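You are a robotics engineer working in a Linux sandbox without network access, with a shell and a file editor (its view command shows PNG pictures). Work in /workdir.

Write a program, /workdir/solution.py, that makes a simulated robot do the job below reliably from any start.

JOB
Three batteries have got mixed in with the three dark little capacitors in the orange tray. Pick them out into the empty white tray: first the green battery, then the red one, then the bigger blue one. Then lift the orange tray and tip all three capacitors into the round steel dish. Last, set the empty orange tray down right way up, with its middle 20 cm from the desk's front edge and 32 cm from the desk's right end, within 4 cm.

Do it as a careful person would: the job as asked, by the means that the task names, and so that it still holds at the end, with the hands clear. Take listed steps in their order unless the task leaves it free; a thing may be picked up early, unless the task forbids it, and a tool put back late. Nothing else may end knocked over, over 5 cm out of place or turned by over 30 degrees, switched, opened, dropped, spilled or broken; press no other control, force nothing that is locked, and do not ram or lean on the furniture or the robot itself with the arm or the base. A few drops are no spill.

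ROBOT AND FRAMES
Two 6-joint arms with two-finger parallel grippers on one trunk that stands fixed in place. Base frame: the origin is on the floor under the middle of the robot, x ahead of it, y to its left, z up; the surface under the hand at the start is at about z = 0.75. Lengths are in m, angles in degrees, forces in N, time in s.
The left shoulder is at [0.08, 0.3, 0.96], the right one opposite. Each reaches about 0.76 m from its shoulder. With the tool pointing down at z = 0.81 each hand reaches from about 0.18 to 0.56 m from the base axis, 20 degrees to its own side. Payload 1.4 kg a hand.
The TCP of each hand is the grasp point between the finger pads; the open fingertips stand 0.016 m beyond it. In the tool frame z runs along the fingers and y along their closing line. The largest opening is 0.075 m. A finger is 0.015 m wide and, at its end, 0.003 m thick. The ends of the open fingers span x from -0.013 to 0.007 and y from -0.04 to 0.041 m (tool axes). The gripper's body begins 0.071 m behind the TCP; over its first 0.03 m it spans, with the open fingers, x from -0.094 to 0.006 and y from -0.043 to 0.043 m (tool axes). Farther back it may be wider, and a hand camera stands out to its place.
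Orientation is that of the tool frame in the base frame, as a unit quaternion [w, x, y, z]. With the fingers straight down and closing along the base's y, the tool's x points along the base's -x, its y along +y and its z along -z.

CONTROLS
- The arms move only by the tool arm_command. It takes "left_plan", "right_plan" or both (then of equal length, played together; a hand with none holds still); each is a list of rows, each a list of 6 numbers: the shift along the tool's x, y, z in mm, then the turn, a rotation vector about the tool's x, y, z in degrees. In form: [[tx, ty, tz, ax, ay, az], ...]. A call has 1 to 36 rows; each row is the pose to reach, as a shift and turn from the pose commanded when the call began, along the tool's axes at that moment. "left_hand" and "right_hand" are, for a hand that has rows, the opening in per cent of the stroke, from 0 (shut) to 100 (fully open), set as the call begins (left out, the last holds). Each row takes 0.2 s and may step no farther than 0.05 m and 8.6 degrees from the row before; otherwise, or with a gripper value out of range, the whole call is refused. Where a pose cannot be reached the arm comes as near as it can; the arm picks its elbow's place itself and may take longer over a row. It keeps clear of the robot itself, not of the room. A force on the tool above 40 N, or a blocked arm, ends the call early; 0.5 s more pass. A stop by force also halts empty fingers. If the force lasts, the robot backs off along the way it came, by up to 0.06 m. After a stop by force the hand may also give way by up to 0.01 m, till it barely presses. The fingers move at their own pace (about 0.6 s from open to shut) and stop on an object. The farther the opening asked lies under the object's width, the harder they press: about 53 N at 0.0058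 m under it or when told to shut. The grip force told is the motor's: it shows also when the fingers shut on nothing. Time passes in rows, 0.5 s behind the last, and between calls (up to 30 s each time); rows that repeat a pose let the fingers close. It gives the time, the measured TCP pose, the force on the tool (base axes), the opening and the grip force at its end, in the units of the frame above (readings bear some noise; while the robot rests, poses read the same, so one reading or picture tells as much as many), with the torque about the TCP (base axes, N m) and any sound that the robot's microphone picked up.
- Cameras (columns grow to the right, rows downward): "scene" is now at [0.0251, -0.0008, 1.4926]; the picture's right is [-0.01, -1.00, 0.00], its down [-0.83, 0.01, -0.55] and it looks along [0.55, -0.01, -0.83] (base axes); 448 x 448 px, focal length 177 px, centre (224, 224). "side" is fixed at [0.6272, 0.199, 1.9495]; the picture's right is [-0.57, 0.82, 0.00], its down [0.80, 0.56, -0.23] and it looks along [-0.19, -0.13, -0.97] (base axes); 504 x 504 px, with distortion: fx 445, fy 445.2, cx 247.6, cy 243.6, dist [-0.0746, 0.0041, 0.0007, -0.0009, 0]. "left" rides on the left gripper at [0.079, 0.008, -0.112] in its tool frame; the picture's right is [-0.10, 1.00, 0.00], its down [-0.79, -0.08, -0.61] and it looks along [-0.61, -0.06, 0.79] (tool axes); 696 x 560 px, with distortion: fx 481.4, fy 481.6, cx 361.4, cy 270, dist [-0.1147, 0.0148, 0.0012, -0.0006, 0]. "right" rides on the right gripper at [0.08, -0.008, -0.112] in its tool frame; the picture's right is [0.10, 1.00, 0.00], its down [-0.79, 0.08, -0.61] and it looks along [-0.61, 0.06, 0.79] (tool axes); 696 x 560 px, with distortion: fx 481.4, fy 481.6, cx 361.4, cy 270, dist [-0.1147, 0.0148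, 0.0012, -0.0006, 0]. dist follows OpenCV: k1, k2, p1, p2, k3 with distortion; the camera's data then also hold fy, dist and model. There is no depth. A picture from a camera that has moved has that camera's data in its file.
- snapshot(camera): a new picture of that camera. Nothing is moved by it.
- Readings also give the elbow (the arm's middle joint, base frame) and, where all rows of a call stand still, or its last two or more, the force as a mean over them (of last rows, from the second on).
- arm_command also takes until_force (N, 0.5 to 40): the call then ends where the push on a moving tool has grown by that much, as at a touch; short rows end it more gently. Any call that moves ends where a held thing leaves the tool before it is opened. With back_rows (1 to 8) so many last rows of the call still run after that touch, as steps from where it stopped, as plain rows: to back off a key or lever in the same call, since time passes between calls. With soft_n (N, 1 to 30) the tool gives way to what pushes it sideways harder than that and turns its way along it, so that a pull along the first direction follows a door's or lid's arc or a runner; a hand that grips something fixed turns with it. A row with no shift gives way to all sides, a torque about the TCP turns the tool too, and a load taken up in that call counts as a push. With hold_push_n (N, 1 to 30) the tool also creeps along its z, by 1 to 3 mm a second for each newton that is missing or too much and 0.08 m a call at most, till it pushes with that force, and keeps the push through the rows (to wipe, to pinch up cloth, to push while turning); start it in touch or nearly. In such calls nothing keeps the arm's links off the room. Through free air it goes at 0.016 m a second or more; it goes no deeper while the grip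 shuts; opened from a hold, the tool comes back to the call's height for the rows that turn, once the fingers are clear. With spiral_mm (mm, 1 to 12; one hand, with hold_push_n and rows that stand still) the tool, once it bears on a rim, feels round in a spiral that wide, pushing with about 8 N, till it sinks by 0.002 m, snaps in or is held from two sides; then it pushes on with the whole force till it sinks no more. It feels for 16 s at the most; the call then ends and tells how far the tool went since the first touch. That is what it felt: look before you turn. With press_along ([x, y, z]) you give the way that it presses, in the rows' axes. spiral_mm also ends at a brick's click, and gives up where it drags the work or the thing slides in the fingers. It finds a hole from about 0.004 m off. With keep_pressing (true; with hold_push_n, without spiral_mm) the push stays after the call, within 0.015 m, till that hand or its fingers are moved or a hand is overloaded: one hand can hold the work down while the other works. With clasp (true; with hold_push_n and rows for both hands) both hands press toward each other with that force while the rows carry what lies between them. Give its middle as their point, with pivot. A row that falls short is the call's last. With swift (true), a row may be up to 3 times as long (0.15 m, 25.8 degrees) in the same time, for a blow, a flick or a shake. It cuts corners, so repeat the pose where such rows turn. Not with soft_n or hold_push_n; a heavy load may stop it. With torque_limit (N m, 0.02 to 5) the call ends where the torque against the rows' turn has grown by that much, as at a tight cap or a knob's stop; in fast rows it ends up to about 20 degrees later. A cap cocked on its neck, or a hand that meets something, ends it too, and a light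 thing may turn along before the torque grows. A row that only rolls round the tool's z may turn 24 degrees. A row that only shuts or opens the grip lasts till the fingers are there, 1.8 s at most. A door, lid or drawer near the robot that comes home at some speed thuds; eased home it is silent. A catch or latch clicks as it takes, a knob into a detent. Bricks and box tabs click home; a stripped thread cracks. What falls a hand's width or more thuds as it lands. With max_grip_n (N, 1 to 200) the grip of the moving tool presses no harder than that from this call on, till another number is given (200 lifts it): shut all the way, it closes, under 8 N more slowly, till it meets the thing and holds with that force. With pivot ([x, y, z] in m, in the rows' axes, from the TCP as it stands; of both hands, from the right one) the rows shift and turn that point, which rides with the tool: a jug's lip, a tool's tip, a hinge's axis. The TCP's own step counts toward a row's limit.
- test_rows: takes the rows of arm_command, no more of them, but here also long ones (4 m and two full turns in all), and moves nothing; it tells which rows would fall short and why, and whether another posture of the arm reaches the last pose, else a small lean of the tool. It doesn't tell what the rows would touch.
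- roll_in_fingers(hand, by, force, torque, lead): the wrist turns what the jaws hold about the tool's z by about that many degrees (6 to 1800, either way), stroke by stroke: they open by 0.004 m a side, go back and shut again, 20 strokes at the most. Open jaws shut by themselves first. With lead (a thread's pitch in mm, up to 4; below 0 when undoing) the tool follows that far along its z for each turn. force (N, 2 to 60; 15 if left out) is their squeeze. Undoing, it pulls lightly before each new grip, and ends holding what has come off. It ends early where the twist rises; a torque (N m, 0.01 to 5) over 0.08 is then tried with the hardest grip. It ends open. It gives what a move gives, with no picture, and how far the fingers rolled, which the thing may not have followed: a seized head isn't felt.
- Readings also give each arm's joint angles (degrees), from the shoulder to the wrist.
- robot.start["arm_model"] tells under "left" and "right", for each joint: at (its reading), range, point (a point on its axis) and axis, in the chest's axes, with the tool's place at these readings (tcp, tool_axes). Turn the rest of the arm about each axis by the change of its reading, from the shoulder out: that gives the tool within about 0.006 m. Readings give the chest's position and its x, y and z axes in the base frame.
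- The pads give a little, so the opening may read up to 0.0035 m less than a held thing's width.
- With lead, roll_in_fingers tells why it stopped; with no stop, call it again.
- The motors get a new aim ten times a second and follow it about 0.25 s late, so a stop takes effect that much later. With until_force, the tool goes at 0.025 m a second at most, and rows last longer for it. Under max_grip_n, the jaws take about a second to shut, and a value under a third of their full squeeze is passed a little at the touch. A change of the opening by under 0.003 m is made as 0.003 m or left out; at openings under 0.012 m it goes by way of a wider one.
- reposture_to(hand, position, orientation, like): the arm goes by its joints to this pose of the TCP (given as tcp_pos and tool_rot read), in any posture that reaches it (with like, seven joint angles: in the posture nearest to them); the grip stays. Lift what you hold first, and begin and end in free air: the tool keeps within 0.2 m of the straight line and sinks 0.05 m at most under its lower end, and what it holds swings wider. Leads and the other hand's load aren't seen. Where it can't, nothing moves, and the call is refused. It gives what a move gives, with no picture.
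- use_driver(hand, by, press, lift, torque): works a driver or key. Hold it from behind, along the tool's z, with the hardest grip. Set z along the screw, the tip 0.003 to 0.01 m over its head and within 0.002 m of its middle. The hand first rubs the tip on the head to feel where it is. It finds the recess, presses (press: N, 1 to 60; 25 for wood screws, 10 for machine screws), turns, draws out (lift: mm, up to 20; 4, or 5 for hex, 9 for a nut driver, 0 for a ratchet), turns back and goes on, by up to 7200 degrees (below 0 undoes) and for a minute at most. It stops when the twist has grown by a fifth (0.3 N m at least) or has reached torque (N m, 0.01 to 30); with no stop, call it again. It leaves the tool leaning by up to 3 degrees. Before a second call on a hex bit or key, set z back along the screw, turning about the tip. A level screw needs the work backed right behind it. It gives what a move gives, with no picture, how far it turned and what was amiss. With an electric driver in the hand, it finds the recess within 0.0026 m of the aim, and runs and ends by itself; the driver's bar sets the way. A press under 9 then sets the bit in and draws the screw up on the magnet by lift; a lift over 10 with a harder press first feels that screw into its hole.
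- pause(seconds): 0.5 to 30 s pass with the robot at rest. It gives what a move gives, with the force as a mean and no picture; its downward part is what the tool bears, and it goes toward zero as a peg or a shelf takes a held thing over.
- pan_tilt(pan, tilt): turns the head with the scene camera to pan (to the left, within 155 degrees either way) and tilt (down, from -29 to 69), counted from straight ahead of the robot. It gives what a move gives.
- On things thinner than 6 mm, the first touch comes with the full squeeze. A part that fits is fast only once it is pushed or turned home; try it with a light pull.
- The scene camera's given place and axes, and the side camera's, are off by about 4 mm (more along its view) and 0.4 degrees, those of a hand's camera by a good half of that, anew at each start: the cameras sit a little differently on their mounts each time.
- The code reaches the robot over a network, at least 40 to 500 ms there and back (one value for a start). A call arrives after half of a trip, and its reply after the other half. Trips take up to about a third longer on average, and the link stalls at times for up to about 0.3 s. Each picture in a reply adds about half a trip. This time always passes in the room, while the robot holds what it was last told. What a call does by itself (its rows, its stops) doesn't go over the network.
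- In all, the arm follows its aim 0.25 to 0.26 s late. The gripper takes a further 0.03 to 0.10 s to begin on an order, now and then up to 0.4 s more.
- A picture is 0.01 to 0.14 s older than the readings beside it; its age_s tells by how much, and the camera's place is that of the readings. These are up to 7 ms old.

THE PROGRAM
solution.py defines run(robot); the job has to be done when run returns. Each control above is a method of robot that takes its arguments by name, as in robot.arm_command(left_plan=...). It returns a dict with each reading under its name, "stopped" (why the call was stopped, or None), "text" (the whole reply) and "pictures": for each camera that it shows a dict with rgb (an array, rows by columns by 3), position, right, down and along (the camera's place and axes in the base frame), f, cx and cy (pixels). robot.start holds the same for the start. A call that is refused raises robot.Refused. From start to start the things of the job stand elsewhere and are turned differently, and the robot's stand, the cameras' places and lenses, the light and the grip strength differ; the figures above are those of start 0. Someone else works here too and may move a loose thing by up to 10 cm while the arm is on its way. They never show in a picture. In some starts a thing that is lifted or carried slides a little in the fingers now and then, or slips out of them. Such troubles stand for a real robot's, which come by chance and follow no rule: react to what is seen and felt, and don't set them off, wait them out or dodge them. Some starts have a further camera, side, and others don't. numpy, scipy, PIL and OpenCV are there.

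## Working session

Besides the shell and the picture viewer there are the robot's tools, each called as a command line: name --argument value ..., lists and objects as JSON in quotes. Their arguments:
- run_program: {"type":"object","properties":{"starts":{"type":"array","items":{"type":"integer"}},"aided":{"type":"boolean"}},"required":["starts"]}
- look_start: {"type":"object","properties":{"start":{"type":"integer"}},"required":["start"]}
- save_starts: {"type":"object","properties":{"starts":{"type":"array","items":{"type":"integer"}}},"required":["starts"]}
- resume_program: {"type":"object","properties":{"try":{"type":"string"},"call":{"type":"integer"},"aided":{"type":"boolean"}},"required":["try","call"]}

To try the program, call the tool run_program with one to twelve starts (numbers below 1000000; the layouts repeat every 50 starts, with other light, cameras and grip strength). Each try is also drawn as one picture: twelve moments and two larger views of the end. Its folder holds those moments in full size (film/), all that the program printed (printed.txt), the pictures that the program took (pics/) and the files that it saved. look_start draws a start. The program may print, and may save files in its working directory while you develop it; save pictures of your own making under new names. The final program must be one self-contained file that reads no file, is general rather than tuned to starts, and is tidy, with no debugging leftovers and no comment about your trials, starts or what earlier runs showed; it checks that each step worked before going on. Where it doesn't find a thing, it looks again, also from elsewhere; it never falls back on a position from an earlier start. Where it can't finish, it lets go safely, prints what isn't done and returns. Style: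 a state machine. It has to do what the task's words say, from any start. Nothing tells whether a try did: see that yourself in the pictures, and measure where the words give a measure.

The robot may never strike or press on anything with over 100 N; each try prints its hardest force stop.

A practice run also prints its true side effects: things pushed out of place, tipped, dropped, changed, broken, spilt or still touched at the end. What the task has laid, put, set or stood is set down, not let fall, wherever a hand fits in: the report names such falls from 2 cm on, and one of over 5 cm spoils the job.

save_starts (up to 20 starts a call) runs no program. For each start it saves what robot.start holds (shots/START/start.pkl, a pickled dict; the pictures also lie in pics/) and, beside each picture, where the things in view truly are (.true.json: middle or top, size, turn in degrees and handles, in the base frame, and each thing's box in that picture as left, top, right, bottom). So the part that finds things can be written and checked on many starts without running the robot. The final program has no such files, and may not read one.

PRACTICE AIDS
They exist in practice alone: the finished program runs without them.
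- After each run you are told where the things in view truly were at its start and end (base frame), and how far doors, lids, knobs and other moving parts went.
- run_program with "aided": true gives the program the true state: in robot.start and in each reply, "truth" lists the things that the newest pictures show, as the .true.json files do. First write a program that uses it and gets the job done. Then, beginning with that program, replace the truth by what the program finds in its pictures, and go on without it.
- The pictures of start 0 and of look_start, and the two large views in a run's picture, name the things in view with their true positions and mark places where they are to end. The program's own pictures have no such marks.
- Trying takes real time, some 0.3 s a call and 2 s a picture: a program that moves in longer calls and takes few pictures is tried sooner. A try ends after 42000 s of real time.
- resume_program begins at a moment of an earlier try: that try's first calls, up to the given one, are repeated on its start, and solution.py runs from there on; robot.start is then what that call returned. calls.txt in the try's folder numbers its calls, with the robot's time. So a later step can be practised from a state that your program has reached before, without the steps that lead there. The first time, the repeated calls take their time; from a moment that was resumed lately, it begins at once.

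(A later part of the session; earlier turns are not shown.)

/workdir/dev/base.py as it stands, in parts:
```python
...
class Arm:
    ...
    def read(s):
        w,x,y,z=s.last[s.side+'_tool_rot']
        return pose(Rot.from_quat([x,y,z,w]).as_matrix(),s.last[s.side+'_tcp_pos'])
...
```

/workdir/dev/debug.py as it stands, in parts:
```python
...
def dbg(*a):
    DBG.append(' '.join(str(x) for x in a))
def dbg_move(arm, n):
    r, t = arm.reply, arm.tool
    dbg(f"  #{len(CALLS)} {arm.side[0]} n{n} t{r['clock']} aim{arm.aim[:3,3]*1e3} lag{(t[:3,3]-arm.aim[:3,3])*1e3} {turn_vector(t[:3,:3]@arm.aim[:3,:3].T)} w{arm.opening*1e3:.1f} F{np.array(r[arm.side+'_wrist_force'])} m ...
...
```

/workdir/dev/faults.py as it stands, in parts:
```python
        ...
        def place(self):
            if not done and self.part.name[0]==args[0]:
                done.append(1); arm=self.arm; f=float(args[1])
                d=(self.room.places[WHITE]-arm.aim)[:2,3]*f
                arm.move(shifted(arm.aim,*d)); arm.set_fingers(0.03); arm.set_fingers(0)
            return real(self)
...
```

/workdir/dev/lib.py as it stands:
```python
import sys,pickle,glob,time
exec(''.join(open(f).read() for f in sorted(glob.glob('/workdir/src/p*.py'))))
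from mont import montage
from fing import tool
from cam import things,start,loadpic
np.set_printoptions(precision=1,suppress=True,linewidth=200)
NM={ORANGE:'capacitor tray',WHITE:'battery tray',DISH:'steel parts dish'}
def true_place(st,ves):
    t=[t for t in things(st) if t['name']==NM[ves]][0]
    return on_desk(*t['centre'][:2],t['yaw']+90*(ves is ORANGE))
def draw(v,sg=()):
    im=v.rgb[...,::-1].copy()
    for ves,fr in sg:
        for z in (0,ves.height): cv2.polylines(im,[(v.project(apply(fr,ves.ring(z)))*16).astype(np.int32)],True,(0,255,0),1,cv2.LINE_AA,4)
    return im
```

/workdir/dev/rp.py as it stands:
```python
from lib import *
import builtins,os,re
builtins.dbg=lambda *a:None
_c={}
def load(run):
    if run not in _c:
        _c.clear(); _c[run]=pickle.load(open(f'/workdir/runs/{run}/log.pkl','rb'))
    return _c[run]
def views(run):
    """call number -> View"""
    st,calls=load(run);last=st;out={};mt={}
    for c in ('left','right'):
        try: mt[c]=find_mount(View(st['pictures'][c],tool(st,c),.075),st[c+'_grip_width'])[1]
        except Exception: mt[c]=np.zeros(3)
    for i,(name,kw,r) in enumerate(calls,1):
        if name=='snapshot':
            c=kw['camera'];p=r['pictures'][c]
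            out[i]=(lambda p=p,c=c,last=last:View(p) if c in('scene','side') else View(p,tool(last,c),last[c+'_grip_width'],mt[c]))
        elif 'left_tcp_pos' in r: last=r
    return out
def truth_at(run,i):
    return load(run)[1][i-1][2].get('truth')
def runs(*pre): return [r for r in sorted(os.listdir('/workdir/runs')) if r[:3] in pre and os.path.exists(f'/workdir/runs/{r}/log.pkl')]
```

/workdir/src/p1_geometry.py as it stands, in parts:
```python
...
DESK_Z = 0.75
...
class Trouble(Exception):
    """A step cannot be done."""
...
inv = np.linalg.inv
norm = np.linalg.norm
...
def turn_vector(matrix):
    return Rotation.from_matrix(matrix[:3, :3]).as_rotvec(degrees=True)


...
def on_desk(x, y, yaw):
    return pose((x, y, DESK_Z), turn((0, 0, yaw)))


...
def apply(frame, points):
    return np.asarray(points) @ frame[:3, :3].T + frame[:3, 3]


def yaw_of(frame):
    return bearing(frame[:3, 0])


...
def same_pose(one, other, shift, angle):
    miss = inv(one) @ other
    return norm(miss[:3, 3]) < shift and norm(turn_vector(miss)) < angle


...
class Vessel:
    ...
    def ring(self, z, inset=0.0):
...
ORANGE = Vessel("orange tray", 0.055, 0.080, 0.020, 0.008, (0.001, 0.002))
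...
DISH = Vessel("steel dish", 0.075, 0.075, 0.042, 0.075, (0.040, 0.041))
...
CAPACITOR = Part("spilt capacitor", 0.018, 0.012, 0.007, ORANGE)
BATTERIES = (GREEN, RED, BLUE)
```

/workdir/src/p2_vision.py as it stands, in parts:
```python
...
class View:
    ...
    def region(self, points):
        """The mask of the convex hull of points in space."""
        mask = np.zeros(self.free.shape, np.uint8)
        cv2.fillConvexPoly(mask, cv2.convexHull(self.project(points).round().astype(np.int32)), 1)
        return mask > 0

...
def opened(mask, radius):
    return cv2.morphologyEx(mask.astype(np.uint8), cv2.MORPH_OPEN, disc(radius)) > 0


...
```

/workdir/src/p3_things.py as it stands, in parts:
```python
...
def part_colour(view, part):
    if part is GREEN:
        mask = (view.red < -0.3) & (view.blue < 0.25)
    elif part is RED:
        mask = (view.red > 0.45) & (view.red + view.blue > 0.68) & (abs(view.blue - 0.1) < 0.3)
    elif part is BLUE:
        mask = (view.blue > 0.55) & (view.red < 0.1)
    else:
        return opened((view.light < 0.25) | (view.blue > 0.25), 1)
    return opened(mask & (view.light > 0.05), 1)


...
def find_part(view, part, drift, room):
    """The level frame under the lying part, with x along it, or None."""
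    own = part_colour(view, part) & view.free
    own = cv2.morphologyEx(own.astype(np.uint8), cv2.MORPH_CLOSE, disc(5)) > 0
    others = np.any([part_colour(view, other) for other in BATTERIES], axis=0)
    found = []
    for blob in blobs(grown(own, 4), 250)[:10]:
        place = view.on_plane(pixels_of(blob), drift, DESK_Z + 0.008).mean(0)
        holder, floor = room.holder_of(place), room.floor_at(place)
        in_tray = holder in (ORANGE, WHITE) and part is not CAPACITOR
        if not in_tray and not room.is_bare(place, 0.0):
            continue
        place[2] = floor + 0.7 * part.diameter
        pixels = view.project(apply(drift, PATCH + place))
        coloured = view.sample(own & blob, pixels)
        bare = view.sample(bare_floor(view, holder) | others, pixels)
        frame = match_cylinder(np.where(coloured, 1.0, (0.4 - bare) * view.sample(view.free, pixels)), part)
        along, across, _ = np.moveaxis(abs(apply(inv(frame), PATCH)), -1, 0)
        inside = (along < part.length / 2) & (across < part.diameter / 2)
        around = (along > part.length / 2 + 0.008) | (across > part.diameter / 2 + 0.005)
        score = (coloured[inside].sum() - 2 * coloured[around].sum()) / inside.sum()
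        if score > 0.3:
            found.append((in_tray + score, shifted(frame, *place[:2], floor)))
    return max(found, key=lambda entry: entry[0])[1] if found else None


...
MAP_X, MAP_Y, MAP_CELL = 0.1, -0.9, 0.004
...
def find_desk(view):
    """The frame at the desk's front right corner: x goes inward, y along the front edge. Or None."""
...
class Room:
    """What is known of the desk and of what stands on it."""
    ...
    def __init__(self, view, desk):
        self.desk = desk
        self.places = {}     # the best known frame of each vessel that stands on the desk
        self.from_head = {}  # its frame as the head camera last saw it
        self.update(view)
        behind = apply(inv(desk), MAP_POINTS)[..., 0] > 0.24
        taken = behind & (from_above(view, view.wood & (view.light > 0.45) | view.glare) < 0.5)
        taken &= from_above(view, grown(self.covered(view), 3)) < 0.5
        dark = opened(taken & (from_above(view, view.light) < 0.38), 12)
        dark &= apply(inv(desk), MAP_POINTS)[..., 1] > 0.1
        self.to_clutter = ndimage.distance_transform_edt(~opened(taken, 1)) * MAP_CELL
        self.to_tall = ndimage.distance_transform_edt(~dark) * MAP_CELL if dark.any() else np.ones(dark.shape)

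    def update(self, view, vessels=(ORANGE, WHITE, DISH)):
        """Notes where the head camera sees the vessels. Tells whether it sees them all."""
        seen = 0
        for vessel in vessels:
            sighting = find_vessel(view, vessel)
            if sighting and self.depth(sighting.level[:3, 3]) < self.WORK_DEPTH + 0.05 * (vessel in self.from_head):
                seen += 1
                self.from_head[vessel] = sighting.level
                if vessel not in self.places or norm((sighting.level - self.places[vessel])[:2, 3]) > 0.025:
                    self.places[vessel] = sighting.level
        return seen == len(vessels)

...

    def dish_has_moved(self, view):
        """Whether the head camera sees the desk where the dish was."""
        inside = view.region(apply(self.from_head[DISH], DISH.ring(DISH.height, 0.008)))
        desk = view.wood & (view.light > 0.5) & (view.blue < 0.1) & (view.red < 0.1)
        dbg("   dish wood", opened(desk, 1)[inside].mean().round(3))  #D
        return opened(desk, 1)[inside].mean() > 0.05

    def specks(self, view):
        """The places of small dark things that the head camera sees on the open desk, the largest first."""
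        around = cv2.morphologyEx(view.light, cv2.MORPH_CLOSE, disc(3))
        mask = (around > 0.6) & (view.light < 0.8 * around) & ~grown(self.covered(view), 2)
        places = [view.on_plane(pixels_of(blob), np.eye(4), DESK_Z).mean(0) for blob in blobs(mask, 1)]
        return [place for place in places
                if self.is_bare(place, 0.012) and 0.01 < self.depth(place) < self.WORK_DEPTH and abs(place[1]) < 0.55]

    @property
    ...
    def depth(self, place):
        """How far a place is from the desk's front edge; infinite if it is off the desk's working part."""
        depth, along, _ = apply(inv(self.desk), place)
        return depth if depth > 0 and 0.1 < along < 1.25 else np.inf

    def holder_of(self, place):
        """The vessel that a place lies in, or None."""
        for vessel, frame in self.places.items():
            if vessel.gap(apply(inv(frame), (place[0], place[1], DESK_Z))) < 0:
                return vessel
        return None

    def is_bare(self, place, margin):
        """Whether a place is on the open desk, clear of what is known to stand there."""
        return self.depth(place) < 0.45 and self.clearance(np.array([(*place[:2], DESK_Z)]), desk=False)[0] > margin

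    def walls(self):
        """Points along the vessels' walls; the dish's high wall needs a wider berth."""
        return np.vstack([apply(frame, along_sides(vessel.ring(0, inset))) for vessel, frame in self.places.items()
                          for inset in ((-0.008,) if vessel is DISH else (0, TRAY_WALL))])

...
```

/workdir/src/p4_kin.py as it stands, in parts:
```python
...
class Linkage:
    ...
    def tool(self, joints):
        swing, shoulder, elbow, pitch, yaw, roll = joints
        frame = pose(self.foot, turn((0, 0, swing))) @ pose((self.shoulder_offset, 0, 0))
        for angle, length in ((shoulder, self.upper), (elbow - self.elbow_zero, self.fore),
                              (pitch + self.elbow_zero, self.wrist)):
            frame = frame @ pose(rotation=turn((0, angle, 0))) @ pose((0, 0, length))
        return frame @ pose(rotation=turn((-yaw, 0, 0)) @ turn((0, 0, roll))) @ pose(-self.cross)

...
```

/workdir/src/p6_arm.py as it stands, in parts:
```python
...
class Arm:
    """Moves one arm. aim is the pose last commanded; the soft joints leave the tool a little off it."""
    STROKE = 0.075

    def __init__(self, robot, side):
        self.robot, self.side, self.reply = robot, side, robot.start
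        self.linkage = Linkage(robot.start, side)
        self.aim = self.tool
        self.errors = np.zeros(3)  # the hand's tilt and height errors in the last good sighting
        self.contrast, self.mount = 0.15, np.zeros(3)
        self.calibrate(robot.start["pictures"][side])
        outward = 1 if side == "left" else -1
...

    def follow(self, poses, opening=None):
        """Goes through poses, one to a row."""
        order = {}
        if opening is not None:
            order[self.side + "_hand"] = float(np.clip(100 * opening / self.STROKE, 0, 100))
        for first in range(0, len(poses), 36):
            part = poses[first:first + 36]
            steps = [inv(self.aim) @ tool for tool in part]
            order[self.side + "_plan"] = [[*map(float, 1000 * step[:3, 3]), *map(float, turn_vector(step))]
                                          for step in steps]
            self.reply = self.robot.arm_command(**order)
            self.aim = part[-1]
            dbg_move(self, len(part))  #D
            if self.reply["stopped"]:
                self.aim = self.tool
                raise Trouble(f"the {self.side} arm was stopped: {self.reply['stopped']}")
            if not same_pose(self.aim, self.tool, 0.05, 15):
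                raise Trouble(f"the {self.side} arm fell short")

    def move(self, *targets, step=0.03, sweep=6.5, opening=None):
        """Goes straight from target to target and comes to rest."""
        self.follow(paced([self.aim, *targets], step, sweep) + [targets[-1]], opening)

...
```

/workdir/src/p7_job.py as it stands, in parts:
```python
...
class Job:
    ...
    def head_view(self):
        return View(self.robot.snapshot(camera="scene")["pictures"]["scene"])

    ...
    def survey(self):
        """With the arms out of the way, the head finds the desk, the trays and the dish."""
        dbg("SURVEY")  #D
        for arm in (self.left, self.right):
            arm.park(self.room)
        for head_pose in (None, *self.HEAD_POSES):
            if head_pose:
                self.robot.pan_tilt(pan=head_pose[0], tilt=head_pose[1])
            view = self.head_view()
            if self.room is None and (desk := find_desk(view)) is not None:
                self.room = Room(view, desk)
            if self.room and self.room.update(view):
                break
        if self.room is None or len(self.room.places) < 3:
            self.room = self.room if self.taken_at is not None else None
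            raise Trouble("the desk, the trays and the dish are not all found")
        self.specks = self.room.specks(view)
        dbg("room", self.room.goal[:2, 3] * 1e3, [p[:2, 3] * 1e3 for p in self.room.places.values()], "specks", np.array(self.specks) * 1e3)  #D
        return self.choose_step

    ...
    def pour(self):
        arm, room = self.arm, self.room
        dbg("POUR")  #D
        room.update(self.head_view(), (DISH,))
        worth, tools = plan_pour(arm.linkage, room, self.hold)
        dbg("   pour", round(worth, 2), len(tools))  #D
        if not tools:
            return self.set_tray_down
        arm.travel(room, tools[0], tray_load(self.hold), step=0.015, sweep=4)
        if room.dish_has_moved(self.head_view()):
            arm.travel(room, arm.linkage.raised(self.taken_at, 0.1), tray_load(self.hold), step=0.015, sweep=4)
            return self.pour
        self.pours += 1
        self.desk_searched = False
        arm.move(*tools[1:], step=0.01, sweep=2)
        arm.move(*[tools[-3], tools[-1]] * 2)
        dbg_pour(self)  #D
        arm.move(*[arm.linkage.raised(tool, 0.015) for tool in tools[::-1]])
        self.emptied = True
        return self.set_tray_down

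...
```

```bash
cd /workdir && cat > dev/ed.py <<'EOF'
def sub(p,a,b):
    p='/workdir/src/'+[f for f in __import__('os').listdir('/workdir/src') if f.startswith(p)][0]
    s=open(p).read(); assert s.count(a)==1,(p,a,s.count(a)); open(p,'w').write(s.replace(a,b))
def span(p,a,z,b):
    p='/workdir/src/'+[f for f in __import__('os').listdir('/workdir/src') if f.startswith(p)][0]
    s=open(p).read(); assert s.count(a)==1,(p,a,s.count(a)); i=s.index(a); j=s.index(z,i); open(p,'w').write(s[:i]+b+s[j:])
EOF
cd dev && python3 - <<'EOF'
from ed import *
# finder
sub('p3','''        return opened((view.light < 0.25) | (view.blue > 0.25), 1)
''','''        return opened(~view.wood, 2)
''')
sub('p3','room.is_bare(place, 0.0)','room.is_bare(place, 0.0)')
sub('p3','''        score = (coloured[inside].sum() - 2 * coloured[around].sum()) / inside.sum()
        if score > 0.3:
''','''        near = (along < part.length / 2 + 0.016) & (across < part.diameter / 2 + 0.013)
        score = (coloured[inside].sum() - 2 * coloured[around].sum()) / inside.sum()
        if score > 0.3 and (in_tray or bare[around & near].mean() > 0.7):
''')
span('p3','    def is_bare(self','    def walls','''    def is_bare(self, place, margin):
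        """Whether a place is on the desk's working part, clear of what is known to stand there."""
        clearance = self.clearance(np.array([(*place[:2], DESK_Z)]), desk=False)[0]
        return self.depth(place) < self.WORK_DEPTH and clearance > margin

''')
sub('p3','''        return [place for place in places
                if self.is_bare(place, 0.012) and 0.01 < self.depth(place) < self.WORK_DEPTH and abs(place[1]) < 0.55]
''','''        return [place for place in places if self.is_bare(place, 0.012) and self.depth(place) > 0.01 and abs(place[1]) < 0.55]
''')
sub('p3','''        self.to_tall = ndimage.distance_transform_edt(~dark) * MAP_CELL if dark.any() else np.ones(dark.shape)
''','''        self.to_tall = ndimage.distance_transform_edt(~dark) * MAP_CELL - 0.012 if dark.any() else np.ones(dark.shape)
''')
sub('p3','''        seen = 0
        for vessel in vessels:
''','''        seen = 0
        view.free &= view.region(apply(self.desk, list(itertools.product((0.006, 0.5), (0, 1.3), (0,)))))
        for vessel in vessels:
''')
span('p3','    def dish_has_moved','    def specks','''    def desk_in_dish(self, view):
        """The share of the dish's known place in which the head camera sees bare desk."""
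        inside = view.region(apply(self.places[DISH], DISH.ring(DISH.height, 0.012)))
        desk = view.wood & (view.light > 0.5) & (view.blue < 0.1) & (view.red < 0.1)
        dbg("   dish wood", opened(desk, 1)[inside].mean().round(3))  #D
        return opened(desk, 1)[inside].mean()

''')
# arm
span('p6','    def follow(self','    def move(self','''    def command(self, poses, opening=None):
        """One call, with a pose to each row."""
        steps = [inv(self.aim) @ tool for tool in poses]
        order = {self.side + "_plan": [np.r_[1000 * step[:3, 3], turn_vector(step)].tolist() for step in steps]}
        if opening is not None:
            order[self.side + "_hand"] = float(np.clip(100 * opening / self.STROKE, 0, 100))
        self.reply = self.robot.arm_command(**order)
        self.aim = poses[-1]
        dbg_move(self, len(poses))  #D
        if self.reply["stopped"]:
            self.aim = self.tool
            raise Trouble(f"the {self.side} arm was stopped: {self.reply['stopped']}")

    def follow(self, poses, opening=None):
        """Goes through poses, and back the way it came if something holds it back."""
        for first in range(0, len(poses), self.MOST_ROWS):
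            start, part = self.aim, poses[first:first + self.MOST_ROWS]
            self.command(part, opening)
            if norm((self.tool - self.aim)[:2, 3]) > 0.03 or not same_pose(self.aim, self.tool, 0.05, 15):
                self.command([*part[-2::-1], start])
                raise Trouble(f"the {self.side} arm was held back")

''')
sub('p6','''    STROKE = 0.075
''','''    STROKE, MOST_ROWS = 0.075, 36
''')
# job
sub('p7','''        room.update(self.head_view(), (DISH,))
        worth''','''        view = self.head_view()
        room.update(view, (DISH,))
        bare = room.desk_in_dish(view)
        if bare > 0.2:
            raise Trouble("the steel dish is not where it was")
        worth''')
sub('p7','if room.dish_has_moved(self.head_view()):','if room.desk_in_dish(self.head_view()) > bare + 0.05:')
EOF
cat > t_false.py <<'EOF'
from rp import *
from multiprocessing import Pool
def one(run):
    st,calls=load(run);vs=views(run);v=vs[min(vs)]();room=Room(v,find_desk(v));out=[];n=0;known={}
    for k,(name,kw,r) in enumerate(calls,1):
        for t in r.get('truth') or []:
            if 'centre' not in t: continue
            if t['name']=='capacitor': known[max(t['size'])]=np.array(t['centre'])
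            for ves in NM:
                if t['name']==NM[ves]: room.places[ves]=on_desk(*t['centre'][:2],t['yaw']+90*(ves is ORANGE))
        if k not in vs or kw['camera']=='scene' : continue
        v=vs[k]();n+=1
        if v.tool[2,3]<.8: continue
        tr=[t for t in r['truth'] if 'centre' in t]
        for part in (*BATTERIES,CAPACITOR):
            f=find_part(v,part,np.eye(4),room)
            cands=[t['centre'] for t in tr if t['name'] in (('capacitor',) if part is CAPACITOR else ('small battery','aa battery'))]
            d=min([norm(f[:2,3]-c[:2]) for c in cands],default=1) if f is not None else None
            if f is not None and (part is CAPACITOR or (d>.03 and room.holder_of(f[:3,3]) is None)): out.append(f"{'TRUE' if d<.03 else 'FALSE'} {part.name[0]} #{k} {f[:2,3]*1e3}{yaw_of(f):.0f}")
            if f is None and part is CAPACITOR:
                for t in tr:
                    if t['name']=='capacitor' and t['centre'][2]<.7575 and room.holder_of(t['centre']) is None: out.append(f'miss #{k}')
    return run,n,out
if __name__=='__main__':
    with Pool(2) as p:
        for r in p.imap(one,runs(*sys.argv[1:])): print(r[0],r[1],*r[2],sep='; ')
EOF
time python3 t_false.py 016 014
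```

```text
014_start24; 33
014_start25; 36
014_start26; 32
014_start27; 38; FALSE s #76 [489.7 263. ]45; FALSE s #78 [488.1 266.1]51; FALSE s #84 [493.2 265.4]45; FALSE s #86 [487.4 264.7]61; FALSE s #92 [493.1 265.2]45; FALSE s #94 [489.4 266.8]45; FALSE s #100 [492.  264.3]45; FALSE s #102 [488.2 266. ]56; FALSE s #108 [489.1 261.3]45; FALSE s #110 [487.9 265.6]56; FALSE s #116 [492.1 264.4]45; FALSE s #118 [489.1 267. ]45; FALSE s #124 [495.  267.4]45; FALSE s #132 [490.9 263. ]45; FALSE s #134 [487.2 264.7]45; FALSE s #140 [492.2 264.6]45; FALSE s #142 [488.3 265.9]45; FALSE s #148 [493.8 266.1]46; FALSE s #150 [487.3 264.6]61; FALSE s #156 [494.2 267.2]45; FALSE s #158 [487.3 264.7]45
014_start28; 27
014_start29; 31; FALSE b #127 [615.5 544.1]60
014_start30; 27; miss #103; TRUE s #107 [432.4  21.5]-2; TRUE s #110 [429.2  62.2]7; TRUE s #112 [429.6  56.5]2; miss #123; miss #125; miss #133
014_start32; 33; FALSE r #110 [591.3 599.1]9; FALSE b #110 [576.4 531.4]63; FALSE b #142 [590.4 518.9]61
016_start33; 62
016_start34; 27
016_start35; 44; miss #95; miss #97; miss #99; miss #109; miss #118; miss #125; TRUE s #127 [648.9   4. ]0; miss #131; miss #134; FALSE b #136 [531.7 268.2]14; miss #136; miss #138; miss #144; FALSE b #146 [529.1 267. ]15; miss #146; miss #148; miss #154; miss #160; miss #166; miss #172; FALSE b #175 [530.2 268.4]15; miss #175; miss #177; miss #185; miss #187; miss #195
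016_start36; 71
016_start37; 27
016_start38; 100; FALSE s #134 [438.   78.7]29
016_start39; 27
016_start40; 27
016_start41; 27
016_start42; 38
016_start43; 64
016_start44; 27
real	1m28.884s
user	2m50.562s
sys	0m2.465s
```

```bash
cd /workdir && ls && ls src dev && wc -l src/*.py && cat build.sh && cat dev/ed.py
```

```text
build.sh
dev
pics
runs
shots
solution.py
src
src_v1
start0
dev:
a.txt
b.txt
base.py
cam.py
check.py
debug.py
ed.py
faults.py
fing.py
kin.py
lib.py
m1.png
m2.png
m3.png
mkexp.py
mont.py
pL.txt
pR.txt
pour_0.pkl
pour_25.pkl
pours.py
pours2.py
rp.py
shapefit.py
summ.py
t_balls.py
t_cal.py
t_dish.py
t_false.py
t_goal.py
t_moved.py
t_part.py
t_plan.py
t_pour.py
t_pour2.py
t_route.py
t_scene.py
t_tall.py
t_tips.py
t_tower.py
tv.py
x_bulk.py
x_pour.py

src:
p1_geometry.py
p2_vision.py
p3_things.py
p4_kin.py
p5_plan.py
p6_arm.py
p7_job.py
  160 src/p1_geometry.py
  277 src/p2_vision.py
  228 src/p3_things.py
  156 src/p4_kin.py
  185 src/p5_plan.py
  143 src/p6_arm.py
  399 src/p7_job.py
 1548 total
#!/bin/bash
# ./build.sh clean | debug [extra files]
cd /workdir
mode=$1; shift
if [ "$mode" = clean ]; then cat src/p*.py | grep -v '#D$' > solution.py
else cat src/p*.py dev/debug.py "$@" > solution.py; fi
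python3 -c "import ast;ast.parse(open('solution.py').read())" && wc -l solution.py
def sub(p,a,b):
    p='/workdir/src/'+[f for f in __import__('os').listdir('/workdir/src') if f.startswith(p)][0]
    s=open(p).read(); assert s.count(a)==1,(p,a,s.count(a)); open(p,'w').write(s.replace(a,b))
def span(p,a,z,b):
    p='/workdir/src/'+[f for f in __import__('os').listdir('/workdir/src') if f.startswith(p)][0]
    s=open(p).read(); assert s.count(a)==1,(p,a,s.count(a)); i=s.index(a); j=s.index(z,i); open(p,'w').write(s[:i]+b+s[j:])
```

```bash
cd /workdir && cat src/p1*.py src/p2*.py
```

```text
"""Sort three batteries out of the orange tray, tip its capacitors into the steel dish, put the tray away.

The head camera finds the desk and gives rough places. Close up, the known shapes of the trays and of the
dish are fitted to the hand camera's picture, which also tells how far the hand is off its readings.
The left hand moves the batteries and pours; the right hand takes the tray on to its place.
Lengths are in metres, angles in degrees, poses are 4 x 4 matrices.
"""
import copy
import itertools
from dataclasses import dataclass

import cv2
import numpy as np
from scipy import ndimage
from scipy.optimize import least_squares
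from scipy.spatial import cKDTree
from scipy.spatial.transform import Rotation

DESK_Z = 0.75
GOAL_FROM_FRONT, GOAL_FROM_RIGHT = 0.20, 0.32


class Trouble(Exception):
    """A step cannot be done."""


# ---------------------------------------------------------------- geometry

inv = np.linalg.inv
norm = np.linalg.norm


def turn(vector):
    """The rotation matrix of a rotation vector in degrees."""
    return cv2.Rodrigues(np.radians(np.asarray(vector, float)))[0]


def turn_vector(matrix):
    return Rotation.from_matrix(matrix[:3, :3]).as_rotvec(degrees=True)


def pose(position=(0, 0, 0), rotation=None):
    result = np.eye(4)
    result[:3, 3] = position
    if rotation is not None:
        result[:3, :3] = rotation
    return result


def on_desk(x, y, yaw):
    return pose((x, y, DESK_Z), turn((0, 0, yaw)))


def hand_pose(position, yaw, lean):
    """Fingers down and leaning towards yaw; at yaw 0 they close along y and the camera is behind them."""
    return pose(position, turn((0, 0, yaw)) @ turn((0, 180 - lean, 0)))


def shifted(frame, x=0.0, y=0.0, z=0.0):
    return pose((x, y, z)) @ frame


def apply(frame, points):
    return np.asarray(points) @ frame[:3, :3].T + frame[:3, 3]


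def yaw_of(frame):
    return bearing(frame[:3, 0])


def bearing(vector):
    return np.degrees(np.arctan2(vector[1], vector[0]))


def heading(yaw):
    return np.array([np.cos(np.radians(yaw)), np.sin(np.radians(yaw)), 0.0])


def wrap(angle, period=360.0):
    return (angle + period / 2) % period - period / 2


def between(start, end, step, sweep):
    """Poses along the straight way from start to end, no farther apart than step and sweep."""
    shift = end[:3, 3] - start[:3, 3]
    spin = turn_vector(start[:3, :3].T @ end[:3, :3])
    count = max(1, int(np.ceil(max(norm(shift) / step, norm(spin) / sweep))))
    return [pose(start[:3, 3] + shift * part, start[:3, :3] @ turn(spin * part))
            for part in np.arange(1, count + 1) / count]


def same_pose(one, other, shift, angle):
    miss = inv(one) @ other
    return norm(miss[:3, 3]) < shift and norm(turn_vector(miss)) < angle


def along_sides(corners):
    """Points close together along the sides of a polygon."""
    return np.vstack([np.linspace(start, end, int(norm(end - start) / 0.003) + 1, endpoint=False)
                      for start, end in zip(corners, np.roll(corners, -1, 0))])


def rectangle(half_x, half_y):
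    return along_sides(np.array([(1, 1, 0), (-1, 1, 0), (-1, -1, 0), (1, -1, 0)]) * (half_x, half_y, 0))


@dataclass(frozen=True)
class Vessel:
    """A tray or dish: a rounded rectangle with a wall. Its frame lies on the desk under its middle."""
    name: str
    half_x: float
    half_y: float
    height: float
    corner: float
    fading: tuple  # between these heights its outer wall changes from the desk's mirrored colour to its own

    def ring(self, z, inset=0.0):
        angles = np.radians(np.linspace(0, 90, 4 if self.corner < 0.02 else 9))
        points = []
        for quarter, (sx, sy) in enumerate(((1, 1), (-1, 1), (-1, -1), (1, -1))):
            for angle in angles[:-1 if self.corner == self.half_x else None] + quarter * np.pi / 2:
                points.append((sx * (self.half_x - self.corner) + (self.corner - inset) * np.cos(angle),
                               sy * (self.half_y - self.corner) + (self.corner - inset) * np.sin(angle), z))
        return np.array(points)

    def gap(self, points):
        """How far points of its own frame lie outside its wall, seen from above; negative inside."""
        over = np.abs(np.asarray(points)[..., :2]) - (self.half_x - self.corner, self.half_y - self.corner)
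        return norm(np.maximum(over, 0), axis=-1) + np.minimum(over.max(-1), 0) - self.corner


ORANGE = Vessel("orange tray", 0.055, 0.080, 0.020, 0.008, (0.001, 0.002))
WHITE = Vessel("white tray", 0.065, 0.075, 0.016, 0.008, (0.004, 0.014))
DISH = Vessel("steel dish", 0.075, 0.075, 0.042, 0.075, (0.040, 0.041))
TRAY_FLOOR, TRAY_WALL = 0.004, 0.003


@dataclass(frozen=True)
class Part:
    """A small cylinder that lies on its side, and the tray that it is to be put in."""
    name: str
    length: float
    diameter: float
    thinnest: float
    home: Vessel

    @property
    def outline(self):
        return rectangle(self.length / 2 + 0.003, self.diameter / 2)

    def fits(self, opening):
        """Whether shut fingers that stand so far apart can be holding it, and it alone."""
        return self.thinnest - 0.0037 < opening < self.diameter + 0.0004


GREEN = Part("green battery", 0.044, 0.0105, 0.0105, WHITE)
RED = Part("red battery", 0.044, 0.0105, 0.0105, WHITE)
BLUE = Part("blue battery", 0.050, 0.0145, 0.0145, WHITE)
CAPACITOR = Part("spilt capacitor", 0.018, 0.012, 0.007, ORANGE)
BATTERIES = (GREEN, RED, BLUE)


# ---------------------------------------------------------------- pictures

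FINGER_PARTS = (  # convex parts of a finger in the tool frame, y counted outward from its pad
    np.array([(0.006, 0, 0.0145), (0.006, 0.003, 0.0145), (0.007, 0.006, -0.009), (0.007, 0, -0.009),
              (-0.010, 0, 0.0145), (-0.025, 0, -0.009)]),
    np.array([(0.007, 0, -0.008), (0.007, 0.006, -0.008), (0.012, 0.024, -0.058), (0.012, 0.024, -0.072),
              (-0.025, 0, -0.008), (-0.085, 0, -0.071), (-0.020, 0.024, -0.080)]))
GRIPPER_FACE = np.array([(x, y, z) for y in np.linspace(-0.06, 0.06, 7) for x, z in ((-0.015, -0.068), (0.006, -0.1))])


class View:
    """A picture with its camera, and its colours measured against the desk's wood."""

    def __init__(self, picture, tool=None, opening=0.0, mount=(0, 0, 0)):
        self.rgb = np.asarray(picture["rgb"])
        self.focal = picture["f"]
        self.matrix = np.array([[picture["f"], 0, picture["cx"]],
                                [0, picture.get("fy", picture["f"]), picture["cy"]], [0, 0, 1]], float)
        self.matrix[:2, 2] -= 0.5  # from pixel corners to pixel centres
        self.dist = np.array(picture.get("dist", np.zeros(5)), float)
        axes = np.array([picture["right"], picture["down"], picture["along"]], float).T
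        self.camera = pose(picture["position"], Rotation.from_matrix(axes).as_matrix())
        self.tool = tool
        if tool is not None:
            self.camera[:3, 3] += tool[:3, :3] @ mount
        self.free = np.ones(self.rgb.shape[:2], bool) if tool is None else ~self.gripper_mask(opening)

        image = cv2.GaussianBlur(self.rgb.astype(np.float32), (0, 0), 0.4 if tool is None else 1.0)
        logs = np.log(image + 4)
        red, blue = logs[..., 0] - logs[..., 1], logs[..., 2] - logs[..., 1]
        self.glare = image[..., 0] > 247
        wood = (image[..., 1] > 70) & ~self.glare & self.free & (abs(red - 0.1) < 0.18) & (abs(blue + 0.31) < 0.13)
        if tool is None:
            wood &= image[..., 1] > 120
        tones = [np.median(v[wood]) for v in (red, blue, image[..., 1])] if wood.sum() > 300 else (0.11, -0.3, 160)
        self.red, self.blue, self.light = red - tones[0], blue - tones[1], image[..., 1] / tones[2]
        self.wood = self.free & (self.light > 0.17) & (abs(self.red) < 0.2) & (abs(self.blue + 0.03) < 0.2)

    def gripper_mask(self, opening):
        parts = [(part + (0, opening / 2, 0)) * (1, side, 1) for part in FINGER_PARTS for side in (1, -1)]
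        mask = np.zeros(self.rgb.shape[:2], np.uint8)
        for part in parts + [GRIPPER_FACE]:
            cv2.fillConvexPoly(mask, cv2.convexHull(self.project(apply(self.tool, part)).astype(np.int32)), 1)
        return grown(mask, 10)

    def project(self, points):
        local = apply(inv(self.camera), points)
        flat = local[..., :2] / np.maximum(local[..., 2:], 1e-3)
        square = np.minimum((flat ** 2).sum(-1, keepdims=True), 1.5)
        flat = flat * (1 + self.dist[0] * square + self.dist[1] * square ** 2)
        return np.clip(flat * self.matrix.diagonal()[:2] + self.matrix[:2, 2], -2e4, 2e4)

    def rays(self, pixels):
        flat = cv2.undistortPoints(np.asarray(pixels, float).reshape(-1, 1, 2), self.matrix, self.dist)[:, 0]
        rays = np.c_[flat, np.ones(len(flat))] @ self.camera[:3, :3].T
        return rays / norm(rays, axis=1, keepdims=True)

    def on_plane(self, pixels, frame, z):
        """Where the pixels' rays meet the height z of a frame, in that frame."""
        eye = apply(inv(frame), self.camera[:3, 3])
        rays = self.rays(pixels) @ frame[:3, :3]
        return eye + rays * ((z - eye[2]) / np.minimum(rays[:, 2:], -1e-3))

    def sample(self, image, pixels):
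        """The image's values at the pixels; 0 outside the picture."""
        pixels = np.asarray(pixels)
        return ndimage.map_coordinates(image, (pixels[..., 1], pixels[..., 0]), order=0, mode="constant")

    def region(self, points):
        """The mask of the convex hull of points in space."""
        mask = np.zeros(self.free.shape, np.uint8)
        cv2.fillConvexPoly(mask, cv2.convexHull(self.project(points).round().astype(np.int32)), 1)
        return mask > 0

    def colour_of(self, vessel):
        if vessel is ORANGE:
            return self.free & (self.red > 0.22) & (self.blue < 0.25) & (self.light > 0.04)
        grey = self.free & (self.blue < 0.5) & (abs(self.red + 0.1) < 0.17)
        if vessel is WHITE:
            return grey & (self.blue > 0.13) & (self.light > 0.17) & ~self.glare
        grey &= self.blue > 0.17
        if self.tool is None:
            grey |= (self.light < 0.5) & (self.red < 0.1)
        return grey & (self.light > 0.05)


def disc(radius):
    return cv2.getStructuringElement(cv2.MORPH_ELLIPSE, (2 * radius + 1, 2 * radius + 1))


def grown(mask, radius):
    return cv2.dilate(mask.astype(np.uint8), disc(radius)) > 0


def opened(mask, radius):
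    return cv2.morphologyEx(mask.astype(np.uint8), cv2.MORPH_OPEN, disc(radius)) > 0


def blobs(mask, least):
    """The masks of the connected parts with at least so many pixels, largest first."""
    count, labels, stats, _ = cv2.connectedComponentsWithStats(mask.astype(np.uint8), connectivity=4)
    order = sorted(range(1, count), key=lambda label: -stats[label, cv2.CC_STAT_AREA])
    return [labels == label for label in order if stats[label, cv2.CC_STAT_AREA] >= least]


def pixels_of(mask, most=2000):
    pixels = np.argwhere(mask)[:, ::-1].astype(float)
    return pixels[::1 + len(pixels) // most]


def find_mount(view, opening):
    """How clearly the open fingertips show, and how far they show the camera to be off its mount (tool axes)."""
    image = np.log(cv2.GaussianBlur(view.rgb.max(2).astype(np.float32), (0, 0), 0.8) + 10)
    tips, seen, contrasts = [], [], []
    for side in (1, -1):
        finger = apply(view.tool, (FINGER_PARTS[0] + (0, opening / 2, 0)) * (1, side, 1))
        tips.append(finger[:2].mean(0))
        pixel = view.project(tips[-1])
        left, top = (pixel - (60, 45)).astype(int)
        window = np.s_[top:top + 120, left:left + 120]
        shape = view.region(finger)[window].astype(np.float32)
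        edges = (cv2.GaussianBlur(shape, (0, 0), 2.0) - shape)[25:95, 25:95]
        match = cv2.matchTemplate(image[window], edges, cv2.TM_CCOEFF) / abs(edges).sum()
        _, contrast, _, shift = cv2.minMaxLoc(match)
        seen.append(pixel + shift - 25)
        contrasts.append(contrast)
    error = least_squares(lambda trial: (view.project(tips - trial) - seen).ravel(), np.zeros(3), x_scale=1e-3).x
    return min(contrasts) * (norm(error) < 0.012), error @ view.tool[:3, :3]


def outline_of(view, blob, background):
    """The points of a convex thing's outline that have the background behind them."""
    contour = max(cv2.findContours(blob.astype(np.uint8), cv2.RETR_EXTERNAL, cv2.CHAIN_APPROX_NONE)[0], key=len)
    points = contour[:, 0].astype(float)
    along = np.roll(points, -3, 0) - np.roll(points, 3, 0)
    outward = along[:, ::-1] * (-1, 1) / np.maximum(norm(along, axis=1, keepdims=True), 1e-6)
    reach = 2 if view.tool is None else 4
    keep = view.sample(background & ~blob, points + reach * outward) & view.sample(view.free, points + 2 * outward)
    hull = cv2.convexHull(contour)
    keep &= np.array([cv2.pointPolygonTest(hull, tuple(point), True) < 6 for point in points])
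    points = (points + 0.5 * outward)[keep]
    return points[::1 + len(points) // 250]


# ---------------------------------------------------------------- finding the trays and the dish

@dataclass
class Sighting:
    """A vessel in one view. drift takes poses on the level desk to what the arm's readings call them."""
    level: np.ndarray
    drift: np.ndarray
    errors: np.ndarray
    score: float
    doubt: float

    @property
    def frame(self):
        return self.drift @ self.level


def drift_about(point, tilt_x, tilt_y, rise):
    rotation = turn((tilt_x, tilt_y, 0))
    return pose(point - rotation @ point + (0, 0, rise), rotation)


def silhouette_points(vessel, bottom):
    return np.vstack([vessel.ring(bottom), vessel.ring(vessel.height - 0.0008)])


def off_silhouette(points, frame, eye, rays):
    """The angle by which each ray passes outside the silhouette of a convex shape."""
    eye, rays = apply(inv(frame), eye), rays @ frame[:3, :3]
    spokes = points - eye
    flat = spokes[:, :2] / np.maximum(-spokes[:, 2:], 1e-3)
    hull = spokes[cv2.convexHull(flat.astype(np.float32), returnPoints=False)[:, 0]]
    normals = np.cross(hull, np.roll(hull, -1, 0))
    normals /= np.maximum(norm(normals, axis=1, keepdims=True), 1e-12)
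    return (rays @ normals.T).max(1)


def softened(misses, softness):
    """Residuals that give little weight to outliers."""
    return np.sign(misses) * softness * np.sqrt(np.log1p((misses / softness) ** 2))


def fit_vessel(view, vessel, blob, last, expected):
    """Fits the vessel's place and the hand's tilt and height errors (expected beforehand) to a blob's outline."""
    outline = outline_of(view, blob, view.wood)
    if len(outline) < 25:
        return None
    rays, eye = view.rays(outline), view.camera[:3, 3]
    widest, narrowest = (silhouette_points(vessel, bottom) for bottom in vessel.fading)
    by_hand = view.tool is not None
    pivot = view.tool[:3, 3] if by_hand else eye
    spread = np.array((1.5, 1.5, 0.004) if by_hand else (0.01, 0.01, 1e-4))
    flat = view.on_plane(pixels_of(blob), drift_about(pivot, *expected), DESK_Z + vessel.height / 2)[:, :2]
    (x, y), _, yaw = cv2.minAreaRect(flat.astype(np.float32))
    noise = 1.5 if by_hand else 0.9
    weight = min(1.0, np.sqrt(40 / len(rays)))

    def misses(values):
        frame = drift_about(pivot, *values[3:]) @ on_desk(*values[:3])
        outside, inside = (off_silhouette(points, frame, eye, rays) for points in (widest, narrowest))
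        return (np.maximum(outside, 0) + np.minimum(inside, 0) + 0.05 * (outside + inside)) * view.focal / noise

    def residuals(values, softness):
        return np.r_[weight * softened(misses(values), softness), (values[3:] - expected) / spread,
                     (values[:3] - (x, y, yaw)) / (0.2, 0.2, 1000)]

    def solve(values, softness):
        return least_squares(residuals, values, args=(softness,), x_scale=(0.01, 0.01, 3, 2, 2, 0.005),
                             method="lm", max_nfev=150, xtol=1e-4, ftol=1e-4)

    def cost(result):
        turned = last is not None and vessel is not DISH and abs(wrap(result.x[2] - yaw_of(last), 180)) > 45
        return result.cost + 4 * turned

    guesses = [(x, y, yaw + extra) for extra in ((0,) if vessel is DISH else (0, 90))]
    guesses += [] if last is None else [(*last[:2, 3], yaw_of(last))]
    best = min((solve(solve(np.r_[guess, expected], 8.0).x, 1.0) for guess in guesses), key=cost)
    level, drift = on_desk(*best.x[:3]), drift_about(pivot, *best.x[3:])
    shape = view.region(apply(drift @ level, narrowest)) & view.free
    filled = ndimage.binary_fill_holes(blob)
    score = min((abs(misses(best.x)) < 2.5).mean(), (shape & filled).sum() / max(shape.sum(), 1))
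    if (abs(best.x[3:] - expected) > (7, 7, 0.02)).any():
        score = 0.0
    variance = inv(best.jac.T @ best.jac + 1e-9 * np.eye(6)).diagonal()
    return Sighting(level, drift, best.x[3:], score, np.sqrt(variance[0] + variance[1]))


def find_vessel(view, vessel, last=None, expected=(0.0, 0.0, 0.0)):
    """The best sighting of the vessel on the desk, if there is one; last is where it was seen before."""
    expected = np.asarray(expected, float)
    mask = opened(view.colour_of(vessel), 1)
    area = 4 * vessel.half_x * vessel.half_y
    found = []
    for blob in blobs(mask, 150 if view.tool is None else 2500):
        flat = view.on_plane(pixels_of(blob), np.eye(4), DESK_Z + vessel.height)[:, :2]
        if not 0.25 * area < cv2.contourArea(cv2.convexHull(flat.astype(np.float32))) < 3 * area:
            continue
        if last is not None and norm(flat.mean(0) - last[:2, 3]) > 0.16:
            continue
        dim, bright = np.percentile(view.light[blob], (15, 85))
        if view.tool is None and vessel is not ORANGE and (bright > 1.8 * dim) != (vessel is DISH):
            continue
        sighting = fit_vessel(view, vessel, blob, last, expected)
        if sighting and sighting.score > 0.6 and sighting.doubt < 0.012:
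            found.append(sighting)
    return max(found, key=lambda sighting: sighting.score, default=None)


def find_held_tray(view, hold):
    """The tool's pose in the frame of the orange tray that it pinches, or None; hold is what it was before."""
    masks = blobs(opened(view.colour_of(ORANGE), 1), 15000)
    outline = outline_of(view, masks[0], view.free) if masks else []
    if len(outline) < 25:
        return None
    to_tool = inv(view.tool)
    rays, eye = view.rays(outline) @ to_tool[:3, :3].T, apply(to_tool, view.camera[:3, 3])
    points = silhouette_points(ORANGE, ORANGE.fading[0])
    spread = np.array((0.01, 0.003, 0.006, 2.0, 12.0, 2.0))  # it can slide and turn between the pads

    def tray(values):
        return pose(values[:3] * spread[:3], turn(values[3:] * spread[3:])) @ inv(hold)

    def misses(values):
        frame = tray(values)
        return off_silhouette(points, frame, eye, rays) * view.focal / 1.5

    values = np.zeros(6)
    for softness in (30.0, 6.0, 1.0):
        values = least_squares(lambda trial: np.r_[0.4 * softened(misses(trial), softness), trial], values,
                               method="lm", max_nfev=200, diff_step=1e-4).x
    dbg("   held", (abs(misses(values)) < 3).mean().round(2), values[:3] * spread[:3] * 1e3, values[3:] * spread[3:])  #D
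    return inv(tray(values)) if (abs(misses(values)) < 3).mean() > 0.55 else None
```

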